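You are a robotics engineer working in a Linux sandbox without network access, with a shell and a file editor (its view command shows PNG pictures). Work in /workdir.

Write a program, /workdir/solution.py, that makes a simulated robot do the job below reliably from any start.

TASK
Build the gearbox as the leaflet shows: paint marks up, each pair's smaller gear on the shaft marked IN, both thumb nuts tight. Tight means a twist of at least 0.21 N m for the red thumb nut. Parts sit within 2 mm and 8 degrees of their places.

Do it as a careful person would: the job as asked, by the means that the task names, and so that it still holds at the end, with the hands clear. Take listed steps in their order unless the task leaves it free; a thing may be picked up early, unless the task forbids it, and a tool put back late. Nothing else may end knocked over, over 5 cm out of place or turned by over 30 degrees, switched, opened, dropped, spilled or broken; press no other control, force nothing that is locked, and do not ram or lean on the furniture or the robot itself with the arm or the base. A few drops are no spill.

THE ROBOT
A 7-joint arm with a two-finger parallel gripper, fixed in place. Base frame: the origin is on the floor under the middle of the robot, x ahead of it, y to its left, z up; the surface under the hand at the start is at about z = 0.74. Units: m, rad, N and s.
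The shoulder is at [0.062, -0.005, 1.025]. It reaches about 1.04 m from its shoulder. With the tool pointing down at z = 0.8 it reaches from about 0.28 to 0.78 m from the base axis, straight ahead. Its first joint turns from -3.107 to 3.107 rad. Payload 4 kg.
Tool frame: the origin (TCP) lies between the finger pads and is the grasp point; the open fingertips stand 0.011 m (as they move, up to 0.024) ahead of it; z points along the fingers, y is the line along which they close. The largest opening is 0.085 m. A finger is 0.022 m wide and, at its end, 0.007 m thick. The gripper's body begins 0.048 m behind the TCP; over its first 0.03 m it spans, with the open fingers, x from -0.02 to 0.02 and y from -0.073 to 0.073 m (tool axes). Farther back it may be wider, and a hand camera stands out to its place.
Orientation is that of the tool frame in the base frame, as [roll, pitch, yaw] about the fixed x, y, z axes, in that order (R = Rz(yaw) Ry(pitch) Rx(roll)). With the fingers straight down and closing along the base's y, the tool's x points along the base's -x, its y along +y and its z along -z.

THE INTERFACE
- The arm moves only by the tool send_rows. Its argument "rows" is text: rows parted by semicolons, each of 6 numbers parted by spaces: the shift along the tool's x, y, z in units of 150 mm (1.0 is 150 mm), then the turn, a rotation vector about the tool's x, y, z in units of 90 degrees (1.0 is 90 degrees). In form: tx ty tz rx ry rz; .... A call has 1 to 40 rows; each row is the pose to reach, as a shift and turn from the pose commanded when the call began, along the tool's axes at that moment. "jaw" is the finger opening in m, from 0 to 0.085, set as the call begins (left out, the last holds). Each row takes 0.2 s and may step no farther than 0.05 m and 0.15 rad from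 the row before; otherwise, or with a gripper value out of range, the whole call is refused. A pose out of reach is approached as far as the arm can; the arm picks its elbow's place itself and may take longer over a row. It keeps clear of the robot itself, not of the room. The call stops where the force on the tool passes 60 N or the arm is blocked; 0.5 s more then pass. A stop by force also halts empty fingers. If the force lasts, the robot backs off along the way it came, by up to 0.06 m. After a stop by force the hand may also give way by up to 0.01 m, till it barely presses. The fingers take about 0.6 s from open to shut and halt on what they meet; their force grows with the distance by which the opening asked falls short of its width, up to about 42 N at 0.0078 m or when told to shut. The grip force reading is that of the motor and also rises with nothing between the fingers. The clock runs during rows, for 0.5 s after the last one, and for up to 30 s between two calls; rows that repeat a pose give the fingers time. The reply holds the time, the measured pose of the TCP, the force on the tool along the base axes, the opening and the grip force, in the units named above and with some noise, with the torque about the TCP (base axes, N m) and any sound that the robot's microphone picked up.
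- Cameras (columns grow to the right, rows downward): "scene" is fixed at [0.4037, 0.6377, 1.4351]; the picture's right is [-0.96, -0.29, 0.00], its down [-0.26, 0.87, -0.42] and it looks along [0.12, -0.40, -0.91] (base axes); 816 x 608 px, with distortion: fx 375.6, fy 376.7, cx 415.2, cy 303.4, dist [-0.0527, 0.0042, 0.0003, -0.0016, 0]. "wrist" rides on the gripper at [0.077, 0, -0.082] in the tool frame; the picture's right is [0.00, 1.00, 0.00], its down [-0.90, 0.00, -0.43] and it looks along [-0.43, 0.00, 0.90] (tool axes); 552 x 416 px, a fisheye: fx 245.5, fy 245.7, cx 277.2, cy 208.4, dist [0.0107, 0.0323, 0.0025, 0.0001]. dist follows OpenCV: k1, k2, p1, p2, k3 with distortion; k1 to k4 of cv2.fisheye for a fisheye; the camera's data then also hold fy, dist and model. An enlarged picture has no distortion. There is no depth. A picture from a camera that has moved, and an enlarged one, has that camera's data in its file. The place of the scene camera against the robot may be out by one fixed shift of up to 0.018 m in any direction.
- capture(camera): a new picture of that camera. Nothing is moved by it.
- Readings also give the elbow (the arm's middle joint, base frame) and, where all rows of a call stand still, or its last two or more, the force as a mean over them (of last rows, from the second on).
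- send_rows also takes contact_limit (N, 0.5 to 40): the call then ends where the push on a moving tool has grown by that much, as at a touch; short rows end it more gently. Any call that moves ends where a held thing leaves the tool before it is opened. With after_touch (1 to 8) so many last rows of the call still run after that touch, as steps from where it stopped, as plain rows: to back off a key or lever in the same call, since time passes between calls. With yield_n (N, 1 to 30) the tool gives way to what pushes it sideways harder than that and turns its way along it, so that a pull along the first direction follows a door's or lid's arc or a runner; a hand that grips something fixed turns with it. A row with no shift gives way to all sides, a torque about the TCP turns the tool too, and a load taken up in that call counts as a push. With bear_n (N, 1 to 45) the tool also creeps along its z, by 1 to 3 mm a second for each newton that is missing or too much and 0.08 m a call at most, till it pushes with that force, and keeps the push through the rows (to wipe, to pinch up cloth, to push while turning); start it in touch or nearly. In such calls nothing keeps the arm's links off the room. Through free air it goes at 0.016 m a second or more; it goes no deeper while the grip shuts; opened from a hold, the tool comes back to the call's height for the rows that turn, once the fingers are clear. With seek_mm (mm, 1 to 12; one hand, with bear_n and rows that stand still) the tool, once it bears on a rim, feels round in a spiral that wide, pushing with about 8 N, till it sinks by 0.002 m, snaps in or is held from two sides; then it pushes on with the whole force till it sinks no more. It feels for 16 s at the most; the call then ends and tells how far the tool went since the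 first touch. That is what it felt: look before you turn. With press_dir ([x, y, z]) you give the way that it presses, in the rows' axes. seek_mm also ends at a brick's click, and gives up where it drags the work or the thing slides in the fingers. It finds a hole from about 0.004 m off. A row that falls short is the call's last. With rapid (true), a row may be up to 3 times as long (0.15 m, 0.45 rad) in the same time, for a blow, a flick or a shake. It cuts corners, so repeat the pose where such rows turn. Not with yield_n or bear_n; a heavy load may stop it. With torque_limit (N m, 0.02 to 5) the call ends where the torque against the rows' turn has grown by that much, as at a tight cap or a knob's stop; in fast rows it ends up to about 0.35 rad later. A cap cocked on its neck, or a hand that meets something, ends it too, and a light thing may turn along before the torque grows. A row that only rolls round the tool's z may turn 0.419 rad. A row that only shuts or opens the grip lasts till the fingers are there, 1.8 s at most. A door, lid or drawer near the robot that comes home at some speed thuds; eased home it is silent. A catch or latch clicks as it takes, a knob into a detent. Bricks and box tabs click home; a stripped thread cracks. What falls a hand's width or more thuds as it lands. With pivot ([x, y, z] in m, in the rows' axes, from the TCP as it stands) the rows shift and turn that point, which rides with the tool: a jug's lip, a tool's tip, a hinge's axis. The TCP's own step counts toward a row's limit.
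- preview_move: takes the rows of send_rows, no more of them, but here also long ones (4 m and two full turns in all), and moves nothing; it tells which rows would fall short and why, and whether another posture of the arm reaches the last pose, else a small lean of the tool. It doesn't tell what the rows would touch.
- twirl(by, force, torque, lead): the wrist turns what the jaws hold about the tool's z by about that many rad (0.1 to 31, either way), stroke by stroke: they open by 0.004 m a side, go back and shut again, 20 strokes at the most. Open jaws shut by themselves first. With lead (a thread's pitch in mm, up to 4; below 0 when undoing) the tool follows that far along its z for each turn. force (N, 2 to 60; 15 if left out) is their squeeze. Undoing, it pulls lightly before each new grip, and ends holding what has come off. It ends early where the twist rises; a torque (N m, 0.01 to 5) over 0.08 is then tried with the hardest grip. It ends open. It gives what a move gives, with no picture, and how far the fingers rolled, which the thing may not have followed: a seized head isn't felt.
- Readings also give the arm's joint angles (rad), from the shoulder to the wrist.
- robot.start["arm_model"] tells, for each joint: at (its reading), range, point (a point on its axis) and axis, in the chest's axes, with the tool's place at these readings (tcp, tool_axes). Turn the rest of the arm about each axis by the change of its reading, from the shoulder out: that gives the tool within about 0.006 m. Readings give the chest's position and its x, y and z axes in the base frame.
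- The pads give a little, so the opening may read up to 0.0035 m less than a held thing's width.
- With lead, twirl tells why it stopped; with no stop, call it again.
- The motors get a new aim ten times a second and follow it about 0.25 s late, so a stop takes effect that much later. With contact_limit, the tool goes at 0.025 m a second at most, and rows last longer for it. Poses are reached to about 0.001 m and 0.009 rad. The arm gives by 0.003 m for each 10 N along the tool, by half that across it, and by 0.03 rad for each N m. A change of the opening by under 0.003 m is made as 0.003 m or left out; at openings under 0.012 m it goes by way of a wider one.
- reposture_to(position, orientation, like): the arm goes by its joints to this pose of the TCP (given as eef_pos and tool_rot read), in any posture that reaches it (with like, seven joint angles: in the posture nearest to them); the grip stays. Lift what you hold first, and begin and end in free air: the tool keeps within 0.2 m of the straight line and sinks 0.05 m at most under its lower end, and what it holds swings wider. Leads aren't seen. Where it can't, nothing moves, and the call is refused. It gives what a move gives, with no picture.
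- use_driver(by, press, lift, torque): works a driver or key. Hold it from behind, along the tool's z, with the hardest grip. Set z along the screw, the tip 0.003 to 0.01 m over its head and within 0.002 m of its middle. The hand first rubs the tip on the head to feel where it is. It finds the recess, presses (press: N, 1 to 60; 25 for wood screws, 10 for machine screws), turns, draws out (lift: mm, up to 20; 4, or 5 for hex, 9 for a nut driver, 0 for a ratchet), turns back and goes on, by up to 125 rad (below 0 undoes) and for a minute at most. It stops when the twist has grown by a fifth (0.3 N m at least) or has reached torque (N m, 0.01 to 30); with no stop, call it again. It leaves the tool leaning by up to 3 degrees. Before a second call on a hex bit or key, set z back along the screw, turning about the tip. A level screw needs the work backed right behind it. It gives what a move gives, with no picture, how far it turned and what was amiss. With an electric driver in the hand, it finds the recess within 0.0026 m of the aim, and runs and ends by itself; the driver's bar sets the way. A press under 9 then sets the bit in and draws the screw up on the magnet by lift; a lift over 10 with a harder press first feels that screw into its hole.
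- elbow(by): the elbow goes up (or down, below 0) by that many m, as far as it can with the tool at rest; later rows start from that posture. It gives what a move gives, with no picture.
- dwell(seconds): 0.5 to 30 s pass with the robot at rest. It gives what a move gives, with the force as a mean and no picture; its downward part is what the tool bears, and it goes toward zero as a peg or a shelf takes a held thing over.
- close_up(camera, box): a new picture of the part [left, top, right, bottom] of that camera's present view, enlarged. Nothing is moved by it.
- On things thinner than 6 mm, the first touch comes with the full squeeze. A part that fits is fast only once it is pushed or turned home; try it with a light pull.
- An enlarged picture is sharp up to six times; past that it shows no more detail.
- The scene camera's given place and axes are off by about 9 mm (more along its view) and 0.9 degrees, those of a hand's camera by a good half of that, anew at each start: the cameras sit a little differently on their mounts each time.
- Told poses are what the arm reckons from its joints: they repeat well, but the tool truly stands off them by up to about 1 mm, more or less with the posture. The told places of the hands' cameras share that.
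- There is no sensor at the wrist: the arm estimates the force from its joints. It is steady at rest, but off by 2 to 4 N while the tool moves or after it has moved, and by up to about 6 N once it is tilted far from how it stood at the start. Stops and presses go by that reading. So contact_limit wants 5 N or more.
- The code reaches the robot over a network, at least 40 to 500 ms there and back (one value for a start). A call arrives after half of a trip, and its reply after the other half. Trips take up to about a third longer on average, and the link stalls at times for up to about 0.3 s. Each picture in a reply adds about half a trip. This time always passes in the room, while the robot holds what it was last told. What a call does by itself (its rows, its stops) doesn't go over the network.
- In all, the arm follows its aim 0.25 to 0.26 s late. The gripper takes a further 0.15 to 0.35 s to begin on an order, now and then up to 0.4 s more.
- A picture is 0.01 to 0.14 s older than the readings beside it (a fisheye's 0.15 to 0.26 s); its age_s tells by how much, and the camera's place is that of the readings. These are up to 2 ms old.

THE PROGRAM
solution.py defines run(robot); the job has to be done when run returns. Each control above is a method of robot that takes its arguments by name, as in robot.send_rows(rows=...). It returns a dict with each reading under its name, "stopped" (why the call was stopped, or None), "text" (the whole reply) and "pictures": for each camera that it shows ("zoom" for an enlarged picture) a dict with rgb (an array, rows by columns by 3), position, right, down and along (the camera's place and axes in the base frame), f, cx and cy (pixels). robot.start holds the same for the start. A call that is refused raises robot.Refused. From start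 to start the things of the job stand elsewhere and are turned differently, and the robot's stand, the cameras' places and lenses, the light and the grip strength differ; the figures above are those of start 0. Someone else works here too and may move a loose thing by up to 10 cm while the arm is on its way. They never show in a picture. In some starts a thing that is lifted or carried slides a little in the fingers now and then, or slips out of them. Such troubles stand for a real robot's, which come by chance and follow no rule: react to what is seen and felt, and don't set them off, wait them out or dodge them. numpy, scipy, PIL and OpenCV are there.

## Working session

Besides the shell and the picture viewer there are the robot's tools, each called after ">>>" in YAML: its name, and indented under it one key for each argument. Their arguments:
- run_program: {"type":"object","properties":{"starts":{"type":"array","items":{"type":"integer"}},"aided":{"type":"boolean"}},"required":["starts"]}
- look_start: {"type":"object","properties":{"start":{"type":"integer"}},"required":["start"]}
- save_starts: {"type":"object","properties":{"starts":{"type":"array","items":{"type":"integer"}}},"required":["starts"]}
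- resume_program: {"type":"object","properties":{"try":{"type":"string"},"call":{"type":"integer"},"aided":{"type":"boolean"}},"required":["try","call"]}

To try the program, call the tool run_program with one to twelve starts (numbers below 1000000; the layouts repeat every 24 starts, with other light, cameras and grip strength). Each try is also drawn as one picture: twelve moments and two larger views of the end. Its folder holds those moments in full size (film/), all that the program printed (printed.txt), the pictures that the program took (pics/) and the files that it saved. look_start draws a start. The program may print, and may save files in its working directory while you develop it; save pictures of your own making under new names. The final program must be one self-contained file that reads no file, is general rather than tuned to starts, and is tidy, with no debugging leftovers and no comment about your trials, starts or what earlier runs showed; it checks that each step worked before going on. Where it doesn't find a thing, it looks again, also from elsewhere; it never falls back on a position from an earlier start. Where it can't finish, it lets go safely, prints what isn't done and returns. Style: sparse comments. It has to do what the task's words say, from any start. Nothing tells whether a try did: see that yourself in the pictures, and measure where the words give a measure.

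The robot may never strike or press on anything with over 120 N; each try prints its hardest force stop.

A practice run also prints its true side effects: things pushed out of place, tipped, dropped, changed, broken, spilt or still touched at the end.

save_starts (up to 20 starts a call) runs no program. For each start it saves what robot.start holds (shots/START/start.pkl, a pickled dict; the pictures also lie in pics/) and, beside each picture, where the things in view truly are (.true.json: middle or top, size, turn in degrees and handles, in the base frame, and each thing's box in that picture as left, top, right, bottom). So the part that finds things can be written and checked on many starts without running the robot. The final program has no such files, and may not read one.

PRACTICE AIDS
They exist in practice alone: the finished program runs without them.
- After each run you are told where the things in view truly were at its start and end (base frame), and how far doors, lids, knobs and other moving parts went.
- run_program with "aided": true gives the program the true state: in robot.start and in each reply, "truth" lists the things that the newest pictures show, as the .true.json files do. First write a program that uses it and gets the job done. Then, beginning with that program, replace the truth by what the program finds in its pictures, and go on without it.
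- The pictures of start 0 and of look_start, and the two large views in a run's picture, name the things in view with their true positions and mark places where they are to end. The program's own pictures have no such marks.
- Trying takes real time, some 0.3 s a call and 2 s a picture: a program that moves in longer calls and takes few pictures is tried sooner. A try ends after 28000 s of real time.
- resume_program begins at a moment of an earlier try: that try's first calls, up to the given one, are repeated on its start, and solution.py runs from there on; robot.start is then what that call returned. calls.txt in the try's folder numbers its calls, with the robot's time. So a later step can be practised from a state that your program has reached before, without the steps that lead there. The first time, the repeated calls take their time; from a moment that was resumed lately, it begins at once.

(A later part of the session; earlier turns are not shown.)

View /workdir/tmp/m.png

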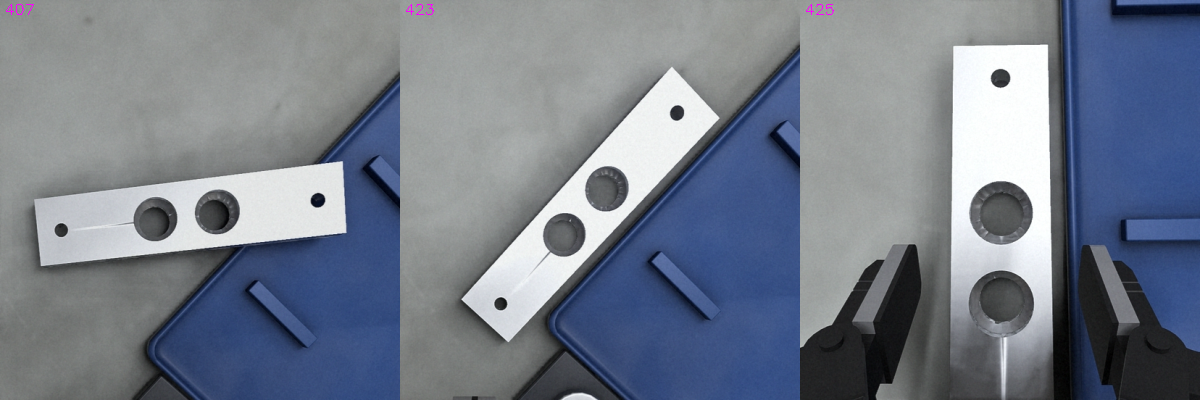

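```bash
cd /workdir && ls && cat mk.sh && wc -l src/*.py && cat src/d_job.py
```

```text
__pycache__
d1.py
d10.py
d11.py
d12.py
d13.py
d14.py
d15.py
d2.py
d3.py
d4.py
d5.py
d6.py
d7.py
d8.py
d9.py
dev.py
dv.py
e1.py
ed.py
ev.sh
geo0.py
geo1.py
geo2.py
geo3.py
lib0.py
mk.sh
mont.py
p.py
pc.py
pics
pv.py
runs
shots
solution.py
src
start0
t1.py
tmp
vis0.py
#!/bin/bash
cd /workdir
if [ "$1" = final ]; then cat src/[a-m]_*.py | grep -v 'trace(' > solution.py; else cat src/[a-m]_*.py src/z_debug.py $1 > solution.py; fi
python3 -m py_compile solution.py
  433 src/a_core.py
   83 src/b_gearbox.py
  205 src/c_rings.py
  144 src/c_strays.py
  799 src/d_job.py
   48 src/t_drop.py
   28 src/t_fall.py
   24 src/t_h.py
   30 src/t_slip.py
   36 src/t_survey.py
   19 src/t_x.py
   33 src/z_debug.py
 1882 total


# ---------------------------------------------------------------- the job

CALIBRATION_VIEWS = [(-0.03, -0.06, 0.20, 150, 0), (0, -0.11, 0.18, 90, 0), (0.03, -0.06, 0.20, 20, 0),
                     (-0.03, -0.05, 0.22, 0, -0.15), (0.04, -0.07, 0.20, -20, 0.3), (0, -0.08, 0.26, 70, 0.2)]
NEAR_CELLS = [(0, -0.2), (-0.2, -0.24), (-0.42, -0.24), (-0.42, -0.03), (-0.38, 0.18), (-0.2, 0.1), (-0.2, -0.06),
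              (0, 0.09), (0.2, -0.06), (0.24, 0.12), (0.42, 0.12), (0.42, -0.08), (0.28, -0.2)]
FAR_CELLS = [(-0.62, -0.24), (-0.62, 0), (-0.56, 0.22), (-0.3, 0.36), (0.3, 0.34),
             (0.6, 0.15), (0.6, -0.08), (0.46, -0.28), (-0.3, -0.38)]
HAND = np.array([[x, y, -45] for x in (-20, 20) for y in (-68, -34, 0, 34, 68)]
                + [[x, y, -65] for x in (60, 100) for y in (-25, 25)]
                + [[x, y, z] for x, y in ((-40, 0), (0, -45), (0, 45)) for z in (-78, -150, -230, -310)]) * MM
FORECOURT = np.array([0, -0.14, -BASE_TOP])
MAX_SWING = 2.3
LEAST_LEAN, MOST_LEAN = -0.7, 1.0
LEANS = np.arange(0, 0.9, 0.03)


@dataclass(eq=False)
class Sighting:
    kind: Kind
    place: np.ndarray
    score: float
    eye: np.ndarray
    confirmed: bool = False
    failed: list = field(default_factory=list)


class Job:
    def __init__(self, robot):
        self.arm = Arm(robot)
        self.box = None
        self.sightings = []
        self.plate = (None, 0.0)
        self.failed_grasps = []
        self.taken_from = None
        self.built = FLOOR
        self.surveyed, self.vacated = [], []
        self.watched = self.box_seen = None

    # ------------------------------------------------------------ finding things

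    def find_end_plate(self):
        for distance, bearing in product((0.58, 0.4), (0.5, 0, 1, -0.5, -1)):
            centre = at_height(SHOULDER + distance * toward(bearing), TABLE)
            box, score = find_squares(self.arm.look_down(centre, 0.42, 0.27), centre, 0.3)
            trace('squares', score)
            if score > 0.45:
                return box
        raise Trouble('the end plate was not found')

    def calibrate(self):
        """Looks at the end plate from several sides, to learn its place and the error of the camera's mount."""
        arm, guess = self.arm, self.find_end_plate()
        views, fits = [], []
        for x, y, z, heading, lean in CALIBRATION_VIEWS:
            arm.over(reachable(Pose(guess([x, y, z]), pointing_down(guess.yaw + math.radians(heading)) @ turn(lean * Y))))
            views.append(arm.zoom(guess(BOX_CORNERS), 0.01))
            fits.append(fit_end_plate(views[-1], guess))
        fits = [edges for edges in fits if edges]
        if len(fits) < 3:
            return False
        arm.mount, box, error = solve_mount(fits, guess)
        for reach in (2.5 * MM, MM):
            for view in views:
                view.eye = view.told.nudged(arm.mount)
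            arm.mount, box, error = solve_mount([Edges(v, box, end_plate_outline(v, box), reach) for v in views], box)
        self.box = level(box.p, box.yaw)
        trace('mount', arm.mount, box.p, math.degrees(box.yaw), box.tilt, error, len(fits))
        return error < 0.8

    def find_box_again(self):
        """Measures the end plate anew, in case it was moved."""
        arm = self.arm
        guess, score = find_squares(arm.look_down(self.box.p, 0.42, 0.2), self.box.p, 0.22)
        if score < 0.35:
            return
        views = []
        for x, y, z, heading, lean in CALIBRATION_VIEWS[:3]:
            arm.over(reachable(Pose(guess([x, y, z + 0.02]), pointing_down(guess.yaw + math.radians(heading)) @ turn(lean * Y))))
            views.append(arm.zoom(guess(BOX_CORNERS), 0.01))
        box, _ = clearest(views, [pose for more in np.radians(np.arange(-4, 5))
                                  for pose in shifted(level(at_height(guess.p, self.box.p[2]), guess.yaw + more), 6 * MM, MM)],
                          BASE_OUTLINE[::2], MM)
        box, found = fit(views, box, end_plate_outline, (2 * MM, 1.2 * MM, MM), (0.01, 0.01, 0, 0, 0, 0.05))
        trace(' box again', self.box.local(box.p) / MM, box.yaw - self.box.yaw, score, share_of(found, box))
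        if share_of(found, box) > 0.4:
            self.box = box

    def box_has_moved(self):
        view = self.arm.zoom(self.box(BOX_CORNERS))
        outline = end_plate_outline(view, self.box)
        _, score = clearest([view], shifted(self.box, MM, MM), outline[view.shows(self.box(outline[:, 0]))], MM)
        trace(' box seen', score)
        return score < 0.25

    def overview(self, point, aside=0.0):
        return self.arm.look_down(point, 0.4, 0.165, aside, jaw=0.085)

    def watch(self):
        """Keeps a picture of the gearbox as it stands, and measures it anew if it has moved."""
        for _ in range(2):
            point = self.box([0, -0.02, 0])
            self.watched = (point, self.overview(point))
            box, found = fit([self.watched[1]], self.box, BASE_OUTLINE, (3 * MM, 1.5 * MM), (0.01, 0.01, 0, 0, 0, 0.05))
            self.box_seen = self.box_seen or box
            trace(' watch', self.box.local(box.p) / MM, box.yaw - self.box.yaw, share_of(found, box))
            if share_of(found, box) > 0.4 and np.linalg.norm(box(BOX_CORNERS) - self.box_seen(BOX_CORNERS), axis=1).max() < MM:
                return
            self.find_box_again()
            self.box_seen = None

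    def scan(self, point, aside=0.0):
        """Notes the loose parts round a point; gives the picture."""
        view = self.overview(point, aside)
        plate = find_plate(view, at_height(point, TABLE + 0.024), 0.22)
        if plate[1] > max(self.plate[1], 0.45):
            self.plate = plate
        for centre in ring_centres(view, at_height(point, TABLE + 0.014), 0.28)[:30]:
            if self.on_base(centre):
                continue
            found = identify(view, centre)
            if not found or found[2] < 0.6:
                continue
            new = Sighting(found[0], found[1].p, found[2], view.eye.p)
            for old in [old for old in self.sightings if apart(old.place, new.place) < 6 * MM]:
                self.sightings.remove(old)
                new.confirmed |= old.kind is new.kind and (old.confirmed or apart(old.eye, new.eye) > 0.05)
            self.sightings.append(new)
        return view

    def candidates(self, kind):
        loose = [s for s in self.sightings if s.kind is kind and not self.on_plate(s.place)]
        return sorted(loose, key=lambda s: -s.score - 0.3 * s.confirmed)

    def on_plate(self, place):
        plate = self.plate[0]
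        return plate is not None and (np.abs(plate.local(place)[:2]) < PLATE_HALF).all()

    def on_base(self, place, margin=0.0):
        return (np.abs(self.box.local(place)[:2]) - margin < [0.11, 0.06]).all()

    def search(self, found):
        """Looks round the table from changing sides, and under the bearing plate, till a thing is found."""
        for aside, cells in ((0.09, NEAR_CELLS), (0, FAR_CELLS), (-0.09, NEAR_CELLS + FAR_CELLS)):
            for x, y in cells:
                if found():
                    return
                self.scan(self.box([x, y, 0]), aside)
            if not found() and self.built < PILLAR_TOP and self.plate[0] and not self.in_the_open(self.plate[0].p):
                self.lay_plate_aside(self.pick_plate())
                self.survey()
                self.watch()

    def locate(self, kind):
        """A loose part of this kind, with a close picture of it from above."""
        for _ in range(8):
            self.search(lambda: self.candidates(kind))
            if not self.candidates(kind):
                break
            part = self.candidates(kind)[0]
            if not part.confirmed:
                # A drawing on the leaflet does not keep its place when seen from elsewhere.
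                sides = np.cross(Z, toward(azimuth(part.place)))
                self.scan(part.place, -math.copysign(0.06, (part.eye - part.place) @ sides))
                self.sightings = [s for s in self.sightings if s is not part]
                continue
            for aside in (0, 0.07):
                view = self.arm.look_down(part.place, 0.285, 0.07, aside)
                for centre in ring_centres(view, at_height(part.place, TABLE + 0.014), 0.05)[:4]:
                    found = identify(view, centre)
                    if found and found[0] is kind and found[2] > 0.5:
                        part.place = slid(view, found[1].p, part.place[2])
                        return part, view
            trace('not there', kind.name, part.place)
            self.sightings.remove(part)
            self.scan(part.place)
        raise Trouble(f'no {kind.name} was found')

    # ------------------------------------------------------------ picking up

    def gearbox_points(self):
        """Points on the rods and on what is built so far."""
        rods = [(-PILLAR_X, 9, 9), (-SHAFT_X, 6, 22), (SHAFT_X, 6, 29), (PILLAR_X, 9, 9)]
        points = [circle((low if z < self.built else high) * MM, z, x, 10)[:, 0]
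                  for x, high, low in rods for z in np.linspace(FLOOR + 5 * MM, SHAFT_TOP, 12)]
        if self.built > PILLAR_TOP:
            points += [rectangle(*PLATE_HALF, 0, (14, 4), z * Z)[:, 0] for z in np.linspace(FLOOR, PLATE_TOP, 7)]
        return self.box(np.concatenate(points))

    def crowding(self, tool, opening, gearbox):
        """How near the hand comes to the table, to the gearbox and to the leaflet that leans behind it."""
        x, y, z = self.box.local(tool(HAND)).T
        into_leaflet = np.minimum(y - 0.13 - 0.55 * z, 0.33 - np.abs(x))
        cost = max(into_leaflet.max(), 0) / 0.04 + max(0.006 - z.min(), 0) / 0.002
        if apart(tool.p, self.box.p) > 0.35:
            return cost
        gap = distance_to_hand(tool.local(gearbox), opening)
        return cost + (max(4 * MM - gap, 0) / MM) ** 2 + math.exp(-gap / 0.015)

    def grasps(self, view, kind, top, leans):
        """Ways to take the part by its sides, as cost, heading, lean and opening, the best first."""
        ground, edges = clutter(view, kind, top)
        if top[2] - kind.height > TABLE + 0.016 and self.on_base(top):
            edges = 0 * edges
        options, gearbox = [], self.gearbox_points()
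        for swing in np.radians(np.arange(-130, 131, 5)):
            heading = azimuth(top) + swing
            costs = [(2 * (lean - leans[0]) + self.crowding(tool, 2 * kind.radius + 7 * MM, gearbox), lean)
                     for lean in leans for tool in [ring_grasp(kind, top, heading, lean)]
                     if NEAREST_WRIST < stretch(tool.p + 0.035 * Z, tool.R) < ARM_SPAN]
            if not costs:
                continue
            cost, lean = min(costs)
            cost += 0.05 * abs(swing) + 0.15 * math.sin(heading - self.box.yaw) ** 2 + 2 * lean * max(abs(swing) - 1.2, 0)
            x, y, _ = np.moveaxis(level(top, heading).local(ground), -1, 0)
            for gap, narrow in ((4.5 * MM, 0), (2.5 * MM, 0.4)):
                off = np.maximum(np.abs(x + 4 * MM * math.sin(lean)) - 0.011, np.abs(np.abs(y) - kind.radius - gap - 3.5 * MM) - 3.5 * MM)
                in_the_way = 20 * edges[off < MM].mean() + 4 * edges[off < 5 * MM].mean()
                options.append((cost + narrow + in_the_way, heading, lean, 2 * (kind.radius + gap)))
        return sorted(option for option in options if option[0] < 6)

    def touching(self, point, way):
        """The freest pose with the shut fingertips on the point, to be moved on by the way given."""
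        gearbox, tools = self.gearbox_points(), []
        for swing, side, lean in product(np.linspace(-2, 2, 11), np.linspace(-2.4, 2.4, 13), np.arange(0, 1.1, 0.15)):
            axes = turn(lean * np.cross(toward(azimuth(point) + side), Z)) @ pointing_down(azimuth(point) + swing)
            tool = fingertips_on(point, axes)
            if all(NEAREST_WRIST < stretch(tool.p + shift, axes) < ARM_SPAN for shift in (0.03 * Z, way)):
                tools.append((lean * (1 + 0.3 * abs(side)) + 0.1 * abs(swing) + self.crowding(tool, 0, gearbox), tool))
        cost, tool = min(tools, key=lambda item: item[0], default=(math.inf, None))
        trace(' touching', cost)
        if cost > 8:
            raise Trouble('a part lies where the hand cannot get at it')
        return tool

    def drag(self, point, way, force):
        """Draws a thing along with the fingertips on its top."""
        arm, tool = self.arm, self.touching(point, way)
        arm.over(tool.moved(0.025 * Z), jaw=0.0)
        arm.line(tool.moved(-5 * MM * Z), 3 * MM, contact_limit=6)
        arm.line(arm.aim.moved(way), 2 * MM, bear_n=force, press_dir=list(-Z @ arm.aim.R))
        trace(' shoved', (arm.pose.p - tool.p) / MM, arm.force, arm.reply['stopped'])
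        arm.aim = arm.pose
        arm.rise(tool.p[2] + 0.03)

    def shove(self, view, kind, pose):
        """Drags a part into the open, off what it leans on or out of a corner."""
        middle, up = pose[:3], pose[3:] * math.copysign(1, pose[5])
        ground, edges = clutter(view, kind, middle + kind.height / 2 * Z)
        outward = np.sign(self.box.local(middle)[1]) * self.box.R[:, 1] * self.on_base(middle)

        def trouble(way):
            beyond = np.linalg.norm(ground - middle - 0.022 * way, axis=2) < kind.radius + 0.01
            return 10 * edges[beyond].mean() - way @ (3 * up + 12 * outward)

        way = 0.022 * min(toward(np.arange(24) * math.tau / 24), key=trouble)
        trace('SHOVE', kind.name, pose, way)
        self.drag(middle + (kind.height / 2 if up[2] > 0.5 else kind.radius) * Z, way, 7)

    def pick(self, kind):
        """Takes up a part; gives its pose in the tool's frame, or None."""
        arm = self.arm
        part, above = self.locate(kind)
        options = [o for o in self.grasps(above, kind, part.place, LEANS) if all(abs(math.sin(o[1] - h)) > 0.25 for h in part.failed)]
        if not options or len(part.failed) >= 2:
            self.shove(above, kind, np.r_[part.place - kind.height / 2 * Z, Z])
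            part.failed.clear()
            return None
        cost, heading, lean, opening = options[0]
        trace('grasp', kind.name, part.place, cost, math.degrees(wrap(heading - azimuth(part.place))), lean, opening)
< truncated lines 332-580 >
...          arm.rise(SAFE, jaw=width + 10 * MM)
            if apart(place, self.rod(x, 0)) < 0.05:
                excess = self.excess(kind, x, seat)
            if threaded and excess is None:
                self.find_box_again()
                excess = self.excess(kind, x, seat)
            if excess is not None:
                return excess
            self.recover(kind, place)
        raise Trouble(f'the {kind.name} could not be put on')

    def settle(self, kind, x, top, way):
        """Rubs a part that hangs on its shaft from the side, so that it turns and drops."""
        arm = self.arm
        axes = pointing_down(self.box.yaw + math.pi / 2) @ turn(0.5 * Y)
        tool = fingertips_on(self.box([x, -max(0.75 * kind.radius, 9 * MM), top - (3 * MM if kind.teeth else 0)]), axes)
        trace('SETTLE', kind.name)
        arm.over(tool.nudged([0, 0, -0.03, 0, 0, 0]), jaw=0.0)
        arm.line(tool.moved(-2 * MM * Z), 2 * MM, contact_limit=6)
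        arm.line(arm.aim.moved(self.box.R @ [5 * MM * way, 0, -MM]), MM)
        arm.line(tool.nudged([0, 0, -0.06, 0, 0, 0]))

    def stack(self, kind, x, seat, clearance):
        excess = self.put_on(kind, x, seat, clearance)
        for way in (1, -1, 1):
            if excess is not None and excess > 4.2 * MM:
                self.settle(kind, x, seat + excess, way)
                excess = self.excess(kind, x, seat)
        if excess is None or excess > 4.2 * MM:
            raise Trouble(f'the {kind.name} does not go down its shaft')

    def press_bearing(self, x):
        arm = self.arm
        self.put_on(BEARING, x, BEARING_TOP, PLATE_TOP + BEARING.height + MM - BEARING_TOP)
        for force in (20, 30, 40):
            press = Pose(self.rod(x, BEARING_TOP + tip_length(0.018)), pointing_down(self.box.yaw))
            arm.over(press.moved(0.014 * Z), press.p[2] + 0.025, jaw=0.018)
            arm.line(press.moved(-0.012 * Z), 1.5 * MM, contact_limit=force)
            felt = arm.pose.p[2] - press.p[2]
            trace(' pressed', felt / MM, arm.force, arm.opening, (arm.reply['stopped'] or '')[:50])
            arm.line(press.moved(0.02 * Z))
            if felt < MM and self.excess(BEARING, x, BEARING_TOP) is not None:
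                return
        raise Trouble('a ball bearing is not home')

    def tighten_nut(self, x):
        """Runs the nut down; it is tight when it sits low and the twist rises twice in a row."""
        arm, seat = self.arm, PLATE_TOP + NUT.height
        excess, stops = self.put_on(NUT, x, seat, 0, force=6), 0
        for _ in range(10):
            tool = ring_grasp(NUT, self.rod(x, seat + max(excess, 0)), self.box.yaw, 0)
            arm.over(tool.moved(0.015 * Z), tool.p[2] + 0.03, jaw=2 * NUT.radius + 10 * MM)
            arm.line(tool, 3 * MM, contact_limit=8)
            wrist = arm.reply['joint angles'][6]
            arm.special('twirl', by=22, lead=1.0, torque=0.3, force=20)
            stops = stops + 1 if 'twist' in (arm.reply['stopped'] or '') else 0
            trace(' twirl', stops, arm.reply['fingers rolled'], (arm.pose.p - tool.p) / MM, arm.reply['joint angles'][6] - wrist)
            arm.roll(arm.reply['joint angles'][6] - wrist)
            excess = self.excess(NUT, x, seat)
            if excess is None:
                raise Trouble('a thumb nut is not on its stud')
            if stops >= 2 and excess < stops * MM:
                return
        raise Trouble('a thumb nut is not tight')

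    # ------------------------------------------------------------ the bearing plate

    def locate_plate(self):
        for _ in range(4):
            self.search(lambda: self.plate[0] is not None)
            if self.plate[0] is None:
                break
            place, self.plate = self.plate[0].p, (None, 0.0)
            views = [self.arm.look_down(place, 0.32, 0.115, aside) for aside in (-0.07, 0.07)]
            plate, score = find_plate(views[1], place, 0.05)
            if score > 0.45:
                plate, share = fit_lying_plate(views, plate)
                trace('plate', plate.p, turn_of(level(plate.p, plate.yaw).R.T @ plate.R), math.degrees(plate.yaw), score, share)
                if share > 0.5:
                    self.plate = (plate, score)
                    return plate, views[1]
            self.scan(place)
        raise Trouble('the bearing plate was not found')

    def plate_grasps(self, view, plate):
        ground = plane_grid(plate.moved(-6 * MM * Z), 0.08, 0.05, MM / 2)
        edges, (x, y, _) = edge_map(view, ground), np.moveaxis(plate.local(ground), -1, 0)
        options, gearbox = [], self.gearbox_points()
        for end in (plate, plate.nudged([0, 0, 0, 0, 0, math.pi])):
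            swing = abs(wrap(end.yaw - azimuth(end.p)))
            for along in np.arange(-50, 51, 10) * MM if swing < MAX_SWING else []:
                middle = plate.local(end(along * X))[0]
                clutter = edges[(np.abs(x - middle) < 0.014) & (np.abs(np.abs(y) - 0.033) < 7 * MM)].mean()
                clutter += sum(apart(end(along * X), place) < 0.015 for place in self.failed_grasps)
                for lean, roll in product(np.arange(0, 0.8, 0.05), np.arange(-6, 7) / 20):
                    tool, overlap = plate_grasp(end, along, lean, roll)
                    if stretch(tool.p + 0.035 * Z, tool.R) < ARM_SPAN and overlap > 4.5 * MM:
                        cost = 3 * clutter + 30 * abs(along) + lean + (5 + 10 * lean) * abs(roll) + 0.1 * swing
                        options.append((cost + self.crowding(tool, 0.056, gearbox), end, (along, lean, roll)))
        return sorted(options, key=lambda option: option[0])

    def pull_plate(self, plate):
        """Draws the nearer end of a plate that lies far off toward the robot."""
        arm, way = self.arm, toward(plate.yaw + math.pi / 2)
        way *= -np.sign(way @ (plate.p - SHOULDER))
        end = min(plate([[-0.07, 0, -7 * MM], [0.07, 0, -7 * MM]]), key=lambda end: apart(end, SHOULDER))
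        tool = self.touching(end - 0.036 * way, 0.065 * way)
        arm.over(tool.moved(0.03 * Z), jaw=0.0)
        arm.line(tool, 4 * MM, contact_limit=6)
        trace('PULL plate', (arm.pose.p - tool.p) / MM, tool.tilt)
        arm.line(arm.aim.moved(0.065 * way), 4 * MM, contact_limit=12)
        trace(' pulled', (arm.pose.p - tool.p) / MM, arm.force)
        arm.line(arm.aim.moved(0.03 * Z - 0.01 * way))
        self.failed_grasps.clear()

    def free_plate(self, view, plate):
        """Drags the plate sideways, off what lies close beside it."""
        way = min((side * 0.025 * toward(plate.yaw + math.pi / 2) for side in (-1, 1)),
                  key=lambda way: edge_map(view, plane_grid(plate.moved(1.7 * way - 6 * MM * Z), 0.09, 0.017, MM / 2)).mean())
        trace('SHOVE plate', way)
        self.drag(plate.p, way, 14)
        self.failed_grasps.clear()

    def pick_plate(self):
        """Takes up the plate; gives its pose in the tool's frame."""
        arm = self.arm
        for _ in range(10):
            plate, view = self.locate_plate()
            if len(self.failed_grasps) >= 2:
                self.free_plate(view, plate)
                continue
            options = self.plate_grasps(view, plate)
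            if not options or options[0][0] > 2.5 and abs(options[0][2][2]) > 0.12:
                self.pull_plate(plate)
                continue
            cost, plate, (along, lean, roll) = options[0]
            trace('plate grasp', cost, along, lean, roll)
            arm.over(plate_grasp(plate, along, lean, roll)[0].moved(0.035 * Z), jaw=0.056)
            view = arm.zoom(plate([[-0.035, 0, 0], [0.09, 0, 0]]), 0.02)
            plate, found = fit([view], plate, PLATE_OUTLINE, (2 * MM, MM), (0.01, 0.01, 0.0003, 0.001, 0.001, 0.05))
            trace(' refit', plate.p, share_of(found, plate))
            if share_of(found, plate) > 0.35 and self.take(plate_grasp(plate, along, lean, roll)[0], PLATE_SPAN):
                self.plate, self.failed_grasps = (None, 0.0), []
                askew = roll / 2 if arm.opening > SQUARELY_HELD else 0
                return Pose(arm.pose.local(plate.p) * [1, 0, 1], turn(-lean * Y) @ pointing_down(0) @ turn(-askew * X))
            self.failed_grasps.append(plate(along * X))
        raise Trouble('the bearing plate could not be taken up')

    def in_the_open(self, place):
        return apart(place, self.box(FORECOURT)) < 0.06

    def lay_plate_aside(self, grip):
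        """Takes the held plate to a free place before the gearbox."""
        arm, middle = self.arm, self.box(FORECOURT + PLATE_THICK * Z)
        spots = [level(pose.p, self.box.yaw + more) for pose in shifted(level(middle, self.box.yaw), 0.03, 0.01) for more in (-0.2, 0, 0.2)]
        spot = min(spots, key=lambda spot: edge_map(self.surveyed[0][1], plane_grid(spot.at(TABLE), 0.11, 0.04, MM / 2)).mean()
                   + 0.1 * self.box.local(spot.p)[1])
        tool = level(spot.p, self.facing(grip, spot)) @ grip.inverse()
        if self.carry(tool.moved(0.03 * Z), grip(PLATE_HULL), PLATE_SPAN):
            arm.line(tool.moved(-3 * MM * Z), 3 * MM, contact_limit=8)
        trace('PLATE ASIDE', self.box.local(spot.p) / MM, (arm.pose.p - tool.p) / MM, arm.opening)
        self.let_go(PLATE_SPAN)
        self.scan(arm.pose.p)

    def plate_in_hand(self, grip):
        view = self.arm.zoom((self.arm.pose @ grip)([[-0.035, 0, 0], [0.1, 0, 0]]), 0.025)
        guess = view.tool @ grip
        poses = [guess.nudged([x, 0, z, 0, pitch, 0]) for x in np.arange(-12, 12.1, 0.8) * MM for z in np.arange(-6, 5, 2) * MM
                 for pitch in np.arange(-0.24, 0.25, 0.02)]
        plate, score = clearest([view], poses, PLATE_OUTLINE[::2], 0.8 * MM)
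        plate, found = fit([view], plate, PLATE_OUTLINE, (2 * MM, MM, 0.7 * MM), (0.01, 0.01, 0.002, 0.005, 0.05, 0.05))
        new = view.tool.inverse() @ plate
        trace(' held', (new.p - grip.p) / MM, turn_of(grip.R.T @ new.R), score, share_of(found, plate))
        return new if share_of(found, plate) > 0.35 else grip

    def fit_plate(self, grip, doubtful):
        """Lowers the held plate over the rods onto the pillars and lets go; tells whether it is there."""
        arm, yaw = self.arm, self.facing(grip, self.box.moved(0.15 * Z))
        for attempt, miss in enumerate(np.array([0, 0, 1.5, -1.5]) * MM):
            home = level(self.rod(miss, PLATE_TOP), yaw)
            above = home.moved((SHAFT_TOP - PILLAR_TOP + 4 * MM) * Z) @ grip.inverse()
            if attempt:
                arm.over(above, above.p[2] + 5 * MM)
            elif not self.carry(above, grip(PLATE_HULL), PLATE_SPAN):
                return False
            arm.line(home.moved(-2 * MM * Z) @ grip.inverse(), 3 * MM, contact_limit=12)
            trace(' lowered', home.local((arm.pose @ grip).p) / MM, turn_of(home.R.T @ (arm.pose @ grip).R), (arm.reply['stopped'] or '')[:50], arm.force)
            if not arm.holds(PLATE_SPAN):
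                return False
            moved = doubtful and self.box_has_moved()
            if not moved and home.local((arm.pose @ grip).p)[2] < 6 * MM:
                self.let_go(PLATE_SPAN)
                return True
            arm.line(above.moved(5 * MM * Z), 0.01)
            if moved or not arm.holds(PLATE_SPAN):
                break
            grip = self.plate_in_hand(grip)
        self.put_back()
        return False

    def plate_excess(self):
        """How far each end of the plate stands over its pillar, or None if it is not seen on the rods."""
        home = level(self.rod(0, PLATE_TOP), self.box.yaw)
        self.arm.over(Pose(self.box([0.0, -0.045, SHAFT_TOP + 0.13]), pointing_down(self.box.yaw + 1.4)))
        view = self.arm.zoom(home([[-0.1, 0, 0], [0.1, 0, 0]]), 0.02)
        poses = [home.nudged([0, 0, z, 0, pitch, 0]) for z in np.arange(0, 24) * MM for pitch in np.arange(-0.16, 0.17, 0.01)]
        plate, _ = clearest([view], poses, PLATE_OUTLINE[::2], MM)
        plate, found = fit([view], plate, PLATE_OUTLINE, (2 * MM, MM), (0.002, 0.002, 0.01, 0.05, 0.05, 0.01))
        trace(' plate seat', home.local(plate.p) / MM, turn_of(home.R.T @ plate.R), share_of(found, plate))
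        return home.local(plate([[-PILLAR_X, 0, 0], [PILLAR_X, 0, 0]]))[:, 2] if share_of(found, plate) > 0.5 else None

    def mount_plate(self):
        arm = self.arm
        for attempt in range(6):
            self.watch()
            grip = self.pick_plate()
            if arm.opening > SQUARELY_HELD and not self.in_the_open(arm.pose.p):
                # A plate that is held by its edges only is laid down flat and taken anew.
                self.lay_plate_aside(grip)
                continue
            if self.fit_plate(grip, doubtful=attempt < 3):
                break
            place = arm.pose.p
            trace('LOST plate', place, arm.opening)
            arm.rise(SAFE, jaw=0.056)
            if apart(place, self.box.p) < 0.07 and self.plate_excess() is not None:
                break
            self.scan(place)
        else:
            raise Trouble('the bearing plate could not be put on')
        for _ in range(4):
            excess = self.plate_excess()
            if excess is None:
                self.watch()
                excess = self.plate_excess()
            if excess is None:
                break
            if excess.max() < 3 * MM:
                return
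            press = fingertips_on(self.rod((-0.055, 0.055)[excess.argmax()], PLATE_TOP), pointing_down(self.box.yaw))
            arm.over(press.moved((excess.max() + 0.01) * Z), jaw=0.0)
            arm.line(press.moved(-3 * MM * Z), 2 * MM, contact_limit=12)
        raise Trouble('the bearing plate does not sit on its pillars')

    def survey(self):
        points = [self.box([x, y, 0]) for x, y in NEAR_CELLS]
        self.surveyed = [(point, self.scan(point)) for point in points]
        for s in self.sightings: trace('seen', s.kind.name, s.place, s.score, s.confirmed)
        trace('plate', self.plate[0] and self.plate[0].p, self.plate[1])

    def run(self):
        self.arm.unfold()
        if not (self.calibrate() or self.calibrate()):
            raise Trouble('the end plate could not be measured')
        self.survey()
        seat = FLOOR
        for first, second in [(BUSH, BUSH)] + PAIRS + [(SPACER, SPACER)]:
            seat += first.height
            self.stack(first, -SHAFT_X, seat, 2 * MM)
            self.built = seat
            self.stack(second, SHAFT_X, seat, (10 if second.teeth else 2) * MM)
        self.mount_plate()
        self.built = PLATE_TOP
        for x in (-SHAFT_X, SHAFT_X):
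            self.press_bearing(x)
        for x in (-PILLAR_X, PILLAR_X):
            self.tighten_nut(x)
        trace('DONE')


def run(robot):
    job = Job(robot)
    try:
        job.run()
    except (Trouble, robot.Refused) as trouble:
        print('Not done:', trouble)
        trace('TROUBLE', trouble)
        job.put_back()
    job.arm.rise(1.05)
```

```bash
cd /workdir && sed -n 245,500p src/d_job.py
```

```text
        arm.aim = arm.pose
        arm.rise(tool.p[2] + 0.03)

    def shove(self, view, kind, pose):
        """Drags a part into the open, off what it leans on or out of a corner."""
        middle, up = pose[:3], pose[3:] * math.copysign(1, pose[5])
        ground, edges = clutter(view, kind, middle + kind.height / 2 * Z)
        outward = np.sign(self.box.local(middle)[1]) * self.box.R[:, 1] * self.on_base(middle)

        def trouble(way):
            beyond = np.linalg.norm(ground - middle - 0.022 * way, axis=2) < kind.radius + 0.01
            return 10 * edges[beyond].mean() - way @ (3 * up + 12 * outward)

        way = 0.022 * min(toward(np.arange(24) * math.tau / 24), key=trouble)
        trace('SHOVE', kind.name, pose, way)
        self.drag(middle + (kind.height / 2 if up[2] > 0.5 else kind.radius) * Z, way, 7)

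    def pick(self, kind):
        """Takes up a part; gives its pose in the tool's frame, or None."""
        arm = self.arm
        part, above = self.locate(kind)
        options = [o for o in self.grasps(above, kind, part.place, LEANS) if all(abs(math.sin(o[1] - h)) > 0.25 for h in part.failed)]
        if not options or len(part.failed) >= 2:
            self.shove(above, kind, np.r_[part.place - kind.height / 2 * Z, Z])
            part.failed.clear()
            return None
        cost, heading, lean, opening = options[0]
        trace('grasp', kind.name, part.place, cost, math.degrees(wrap(heading - azimuth(part.place))), lean, opening)
        arm.over(ring_grasp(kind, part.place, heading, lean).moved(0.035 * Z), jaw=opening)
        pose, share = fit_loose([above, arm.zoom(part.place, kind.radius + 6 * MM)], kind, part.place)
        trace(' fit', pose.p, turn_of(pose.R), share)
        if share > 0.4 and self.take(ring_grasp(kind, pose.p, heading, lean), 2 * kind.radius):
            self.sightings.remove(part)
            self.vacated.append((pose.p, kind.radius))
            grip = arm.pose.inverse() @ level(pose.p, heading)
            return Pose(grip.p * [1, 0, 1], grip.R)
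        part.failed.append(heading)
        return None

    def take(self, tool, width):
        """Goes down to the pose and shuts the fingers; tells whether they hold a thing of that width."""
        arm, opening = self.arm, self.arm.opening
        if not arm.lower(tool):
            return False
        arm.wait(jaw=width - 10 * MM)
        trace(' shut', arm.opening, arm.reply['finger_force'], arm.force)
        if not arm.holds(width):
            arm.wait(2, jaw=opening)
            return False
        self.taken_from = (arm.pose, width)
        return True

    def let_go(self, width):
        self.arm.wait(2, jaw=width + 10 * MM)
        self.taken_from = None

    def put_back(self):
        """Sets down what the fingers hold where it came from."""
        if self.taken_from and self.arm.holds(self.taken_from[1]):
            tool, width = self.taken_from
            self.arm.over(tool.moved(0.02 * Z), SAFE + 0.02)
            self.arm.line(tool, 4 * MM, contact_limit=8)
            self.let_go(width)

    # ------------------------------------------------------------ parts that have fallen

    def find_fallen(self, kind, near):
        """The pose of a part that was not there at the survey, and a close picture from above; or None."""
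        for cell in sorted([self.watched] + self.surveyed, key=lambda cell: apart(cell[0], near)):
            point, before = cell
            for density, place in newcomers(self.overview(point), before, point, kind, self.vacated)[:4]:
                if any(apart(place, s.place) < s.kind.radius for s in self.sightings):
                    continue
                if cell is not self.watched and self.on_base(place, 0.04):
                    continue
                views = [self.arm.look_down(place, 0.28, 0.055, *way) for way in ((0.13, 0.06), (-0.13, 0.06), (0, 0))]
                score, pose = fit_fallen(views, kind, place)
                trace('FALLEN', kind.name, place, score, pose, self.box.local(pose[:3]) / MM)
                if score + min(density, 0.2) > 0.52:
                    return pose, views[-1]
        return None

    def take_fallen(self, kind, pose, view, failed):
        """Takes up a part however it lies; gives its pose in the tool's frame, or None."""
        top = pose[:3] + kind.height / 2 * Z
        overturned = kind.under and pose[5] < -0.5
        options = [o for o in self.grasps(view, kind, top, [MOST_LEAN]) if o[0] < 2] if overturned else []
        options = [o for o in options + self.grasps(view, kind, top, LEANS) if abs(pose[3:] @ toward(o[1] + math.pi / 2)) < 0.12
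                   and all(abs(math.sin(o[1] - heading)) > 0.25 for heading in failed)]
        if not options or len(failed) >= 2:
            self.shove(view, kind, pose)
            failed.clear()
            return None
        cost, heading, lean, opening = options[0]
        trace(' fallen grasp', cost, math.degrees(wrap(heading - azimuth(top))), lean, opening)
        tool = ring_grasp(kind, top, heading, lean)
        self.arm.over(tool.moved(0.035 * Z), jaw=opening)
        if not self.take(tool, 2 * kind.radius):
            failed.append(heading)
            return None
        failed.clear()
        return self.arm.pose.inverse() @ part_pose(kind, pose)

    def set_down(self, kind, grip):
        """Lays the held part on a free spot before the gearbox, turned paint up as far as the hand can lean."""
        arm, width = self.arm, 2 * kind.radius
        spots = plane_grid(level(self.box(FORECOURT + 0.01 * Y), self.box.yaw), 0.06, 0.02, 0.02).reshape(-1, 3)
        spot = min(spots, key=lambda spot: edge_map(self.watched[1], plane_grid(level(spot), 0.045, 0.045, MM / 2)).mean()
                   + 0.1 * apart(spot, spots.mean(0)))
        lean = math.atan2(grip.R[0, 2], -grip.R[2, 2])
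        if not kind.under or abs(lean) > 2.4:
            lean = (lean - LEAST_LEAN) % math.pi + LEAST_LEAN
        if not LEAST_LEAN - 1.1 < lean < MOST_LEAN + 1.1:
            # A part that cannot be turned far enough in one go is stood squarely on its edge.
            lean -= math.copysign(math.pi / 2 + 0.02, lean)
        heading = azimuth(spot) + math.copysign(math.pi / 2, swing_and_lean(arm.aim)[0])
        tool = Pose(spot, pointing_down(heading) @ turn(np.clip(lean, LEAST_LEAN, MOST_LEAN) * Y))
        load = np.r_[grip(kind.hull), [[x, 0, tip_length(width)] for x in (-0.011, 0.011)]]
        tool = tool.moved(spot - at_height(tool(load).mean(0), tool(load)[:, 2].min()))
        if self.carry(tool.moved(0.025 * Z), load, arm.opening):
            arm.line(tool.moved(-4 * MM * Z), 3 * MM, contact_limit=6)
        trace(' set down', lean, (arm.pose.p - tool.p) / MM, arm.opening, arm.reply['joint angles'], arm.reply['stopped'])
        part = arm.pose @ grip
        self.let_go(width)
        arm.rise(arm.aim.p[2] + 0.04)
        return part

    def recover(self, kind, near):
        """Finds a part that has fallen and, step by step, gets it to lie flat and paint up in the open."""
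        failed, left = [], None
        self.overview(self.watched[0])
        if self.box_has_moved():
            self.find_box_again()
        for _ in range(10):
            found = self.find_fallen(kind, near)
            if not found:
                return
            pose, view = found
            near = pose[:3]
            if kind.under and left and abs(pose[5]) < 0.5 and pose[3:] @ left.R[:, 2] < -0.8:
                pose[3:] *= -1
            if abs(pose[5]) > 0.988:
                pose[3:] = np.sign(pose[5]) * Z if kind.under else Z
            if pose[5] == 1 and near[2] - kind.height / 2 < TABLE + 7 * MM and not self.on_base(near):
                self.sightings.append(Sighting(kind, at_height(near, TABLE + kind.height + 2 * MM), 2.0, near, True))
                return
            grip = self.take_fallen(kind, pose, view, failed)
            if grip:
                left = self.set_down(kind, grip)
                near = left.p

    # ------------------------------------------------------------ carrying

    def terrain(self, points):
        """For each point, a height above which it is clear of what stands on the table."""
        x, y, _ = self.box.local(points).T
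        zones = [(0.027, True),
                 (0.033, (abs(x) < 0.125) & (abs(y) < 0.075)),
                 (0.141, (abs(x) < 0.12) & (abs(y) < 0.042)),
                 (np.minimum((y - 0.14) / 0.55, 0.29), abs(x) < 0.32)]
        if self.plate[0]:
            zones.append((0.047, (np.abs(self.plate[0].local(points)[:, :2]) < PLATE_HALF + 0.02).all(1)))
        return TABLE + np.max([np.broadcast_to(height * inside, x.shape) for height, inside in zones], 0)

    def hover(self, pose, body):
        """The height at which the hand, in this pose otherwise, is just clear."""
        return pose.p[2] + (self.terrain(pose(body)) - pose(body)[:, 2]).max()

    def carry(self, goal, load, width, then=()):
        """Takes the load to the goal, low and in front of the gearbox so that it cannot fall far; tells whether it is still held."""
        arm, body = self.arm, np.concatenate([HAND, load])
        start, end = (pose.at(TABLE + 0.05) for pose in (arm.aim, goal))
        x = self.box.local(goal.p)[0]
        side = np.sign(self.box.local(start.p)[0] - x)
        gates = [(x + 0.06 * side, -0.09), (x, -0.1)]
        corners = [(0.16 * side, -0.09), (0.2 * side, -0.12)]
        routes = []
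        for way in [[]] + [[gate] for gate in gates] + [[corner, gate] for corner in corners for gate in gates]:
            poses = [start] + sweep(start, end, [at_height(self.box([*place, 0]), start.p[2]) for place in way], 0.044)
            poses = [reachable(pose.at(z)) for pose, z in zip(poses, maximum_filter([self.hover(pose, body) for pose in poses], 3))]
            poses = [arm.aim] + poses + [goal]
            rows = [pose for a, b in zip(poses, poses[1:]) for pose in straight(a, b, 0.048)]
            places = self.box.local(np.array([pose(load.mean(0)) for pose in rows]))
            routes.append((np.sum(1 + 10 * places[:, 2] + 3 * (np.abs(places[:, :2]) < [0.11, 0.055]).all(1)), rows))
        rows = min(routes, key=lambda route: route[0])[1]
        trace(' route', np.round((np.array([pose.p[2] for pose in rows]) - TABLE) / MM).astype(int).tolist())
        if not arm.send(rows + list(then)):
            arm.wait(2)
        return arm.holds(width)

    def facing(self, grip, goal):
        """Of the two ways along the goal's x, the one to which the hand turns the sooner."""
        now = swing_and_lean(self.arm.aim)[0]

        def trouble(yaw):
            tool = level(goal.p, yaw) @ grip.inverse()
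            swing = swing_and_lean(tool)[0]
            return abs(swing - now) + 10 * (abs(swing) > MAX_SWING or stretch(tool.p, tool.R) > ARM_SPAN - 0.01)

        return min((goal.yaw, goal.yaw + math.pi), key=trouble)

    # ------------------------------------------------------------ putting on

    def rod(self, x, z):
        return self.box([x, 0, z])

    def thread(self, kind, grip, x, low, force):
        """Lowers the held part onto a rod, as far as the palm allows, and lets go; tells whether it went on."""
        arm, top, width = self.arm, rod_top(x), 2 * kind.radius
        measured = False
        for attempt, miss in enumerate(np.array([0, 0, 2, -2, 4, -4]) * MM):
            yaw = self.facing(grip, self.box.moved(0.15 * Z))
            deepest = top + 0.012 - grip.inverse()(PALM)[:, 2].min()
            above, below = (level(self.rod(x + miss, z), yaw) @ grip.inverse() for z in (top + kind.height + 4 * MM, max(low, deepest)))
            entered = above.moved(-8 * MM * Z)
            if attempt:
                arm.line(above)
            elif not self.carry(above, grip(kind.hull), width, [above, entered]):
                return False
            trace(' entered', (arm.pose.p - entered.p) / MM, arm.force)
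            if attempt or arm.pose.p[2] < entered.p[2] + 2 * MM:
                arm.line(below, 4 * MM, contact_limit=force)
            part = self.box.local((arm.pose @ grip).p)
            trace(' lowered', (part - [x, 0, top]) / MM, (arm.pose.p - below.p) / MM, (arm.reply['stopped'] or '')[:50], arm.force)
            if not arm.holds(width):
                return False
            moved = not measured and self.box_has_moved()
            if not moved and top - part[2] + kind.height > (3.5 if kind is NUT else 11) * MM:
                self.let_go(width)
                return True
            arm.line(above.moved(4 * MM * Z))
            if moved or attempt == 1 and not measured:
                self.find_box_again()
                measured = True
                arm.over(level(self.rod(x, top + kind.height + 8 * MM), yaw) @ grip.inverse())
            if not arm.holds(width):
                return False
            view = arm.zoom((arm.pose @ grip).p, kind.radius + 8 * MM)
            held, share = fit_held(view, kind, view.tool @ grip)
            trace(' HELD', ((view.tool.inverse() @ held).p - grip.p) / MM, turn_of(grip.R.T @ view.tool.R.T @ held.R), share)
            grip = view.tool.inverse() @ held if share > 0.4 else grip
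        return False

    def excess(self, kind, x, seat):
        """How far the part on this rod stands over its seat, or None if it is not seen there."""
        for side in (0.7, -0.7, 1.3):
            heading = self.box.yaw + side
            place = self.rod(x, SHAFT_TOP + 0.05) + 0.025 * toward(heading)
            self.arm.over(Pose(place, pointing_down(heading)), place[2])
            view = self.arm.zoom(self.rod(x, seat + 4 * MM), kind.radius + 0.012)
            poses = [level(self.rod(x, seat + rise), heading) for rise in np.arange(-4, 16, 0.5) * MM]
            outline = kind.outline()
            outline = outline[outline[:, 1, 0] > -0.6]
            pose, score = clearest([view], [p for pose in poses for p in shifted(pose, 0.4 * MM, 0.4 * MM)], outline, 0.4 * MM)
            colour = typical(np.roll(band(view, pose, *kind.face), 12, 1)[:, :24])
            trace(' seat', kind.name, (self.box.local(pose.p) - [x, 0, seat]) / MM, score, colour)
```

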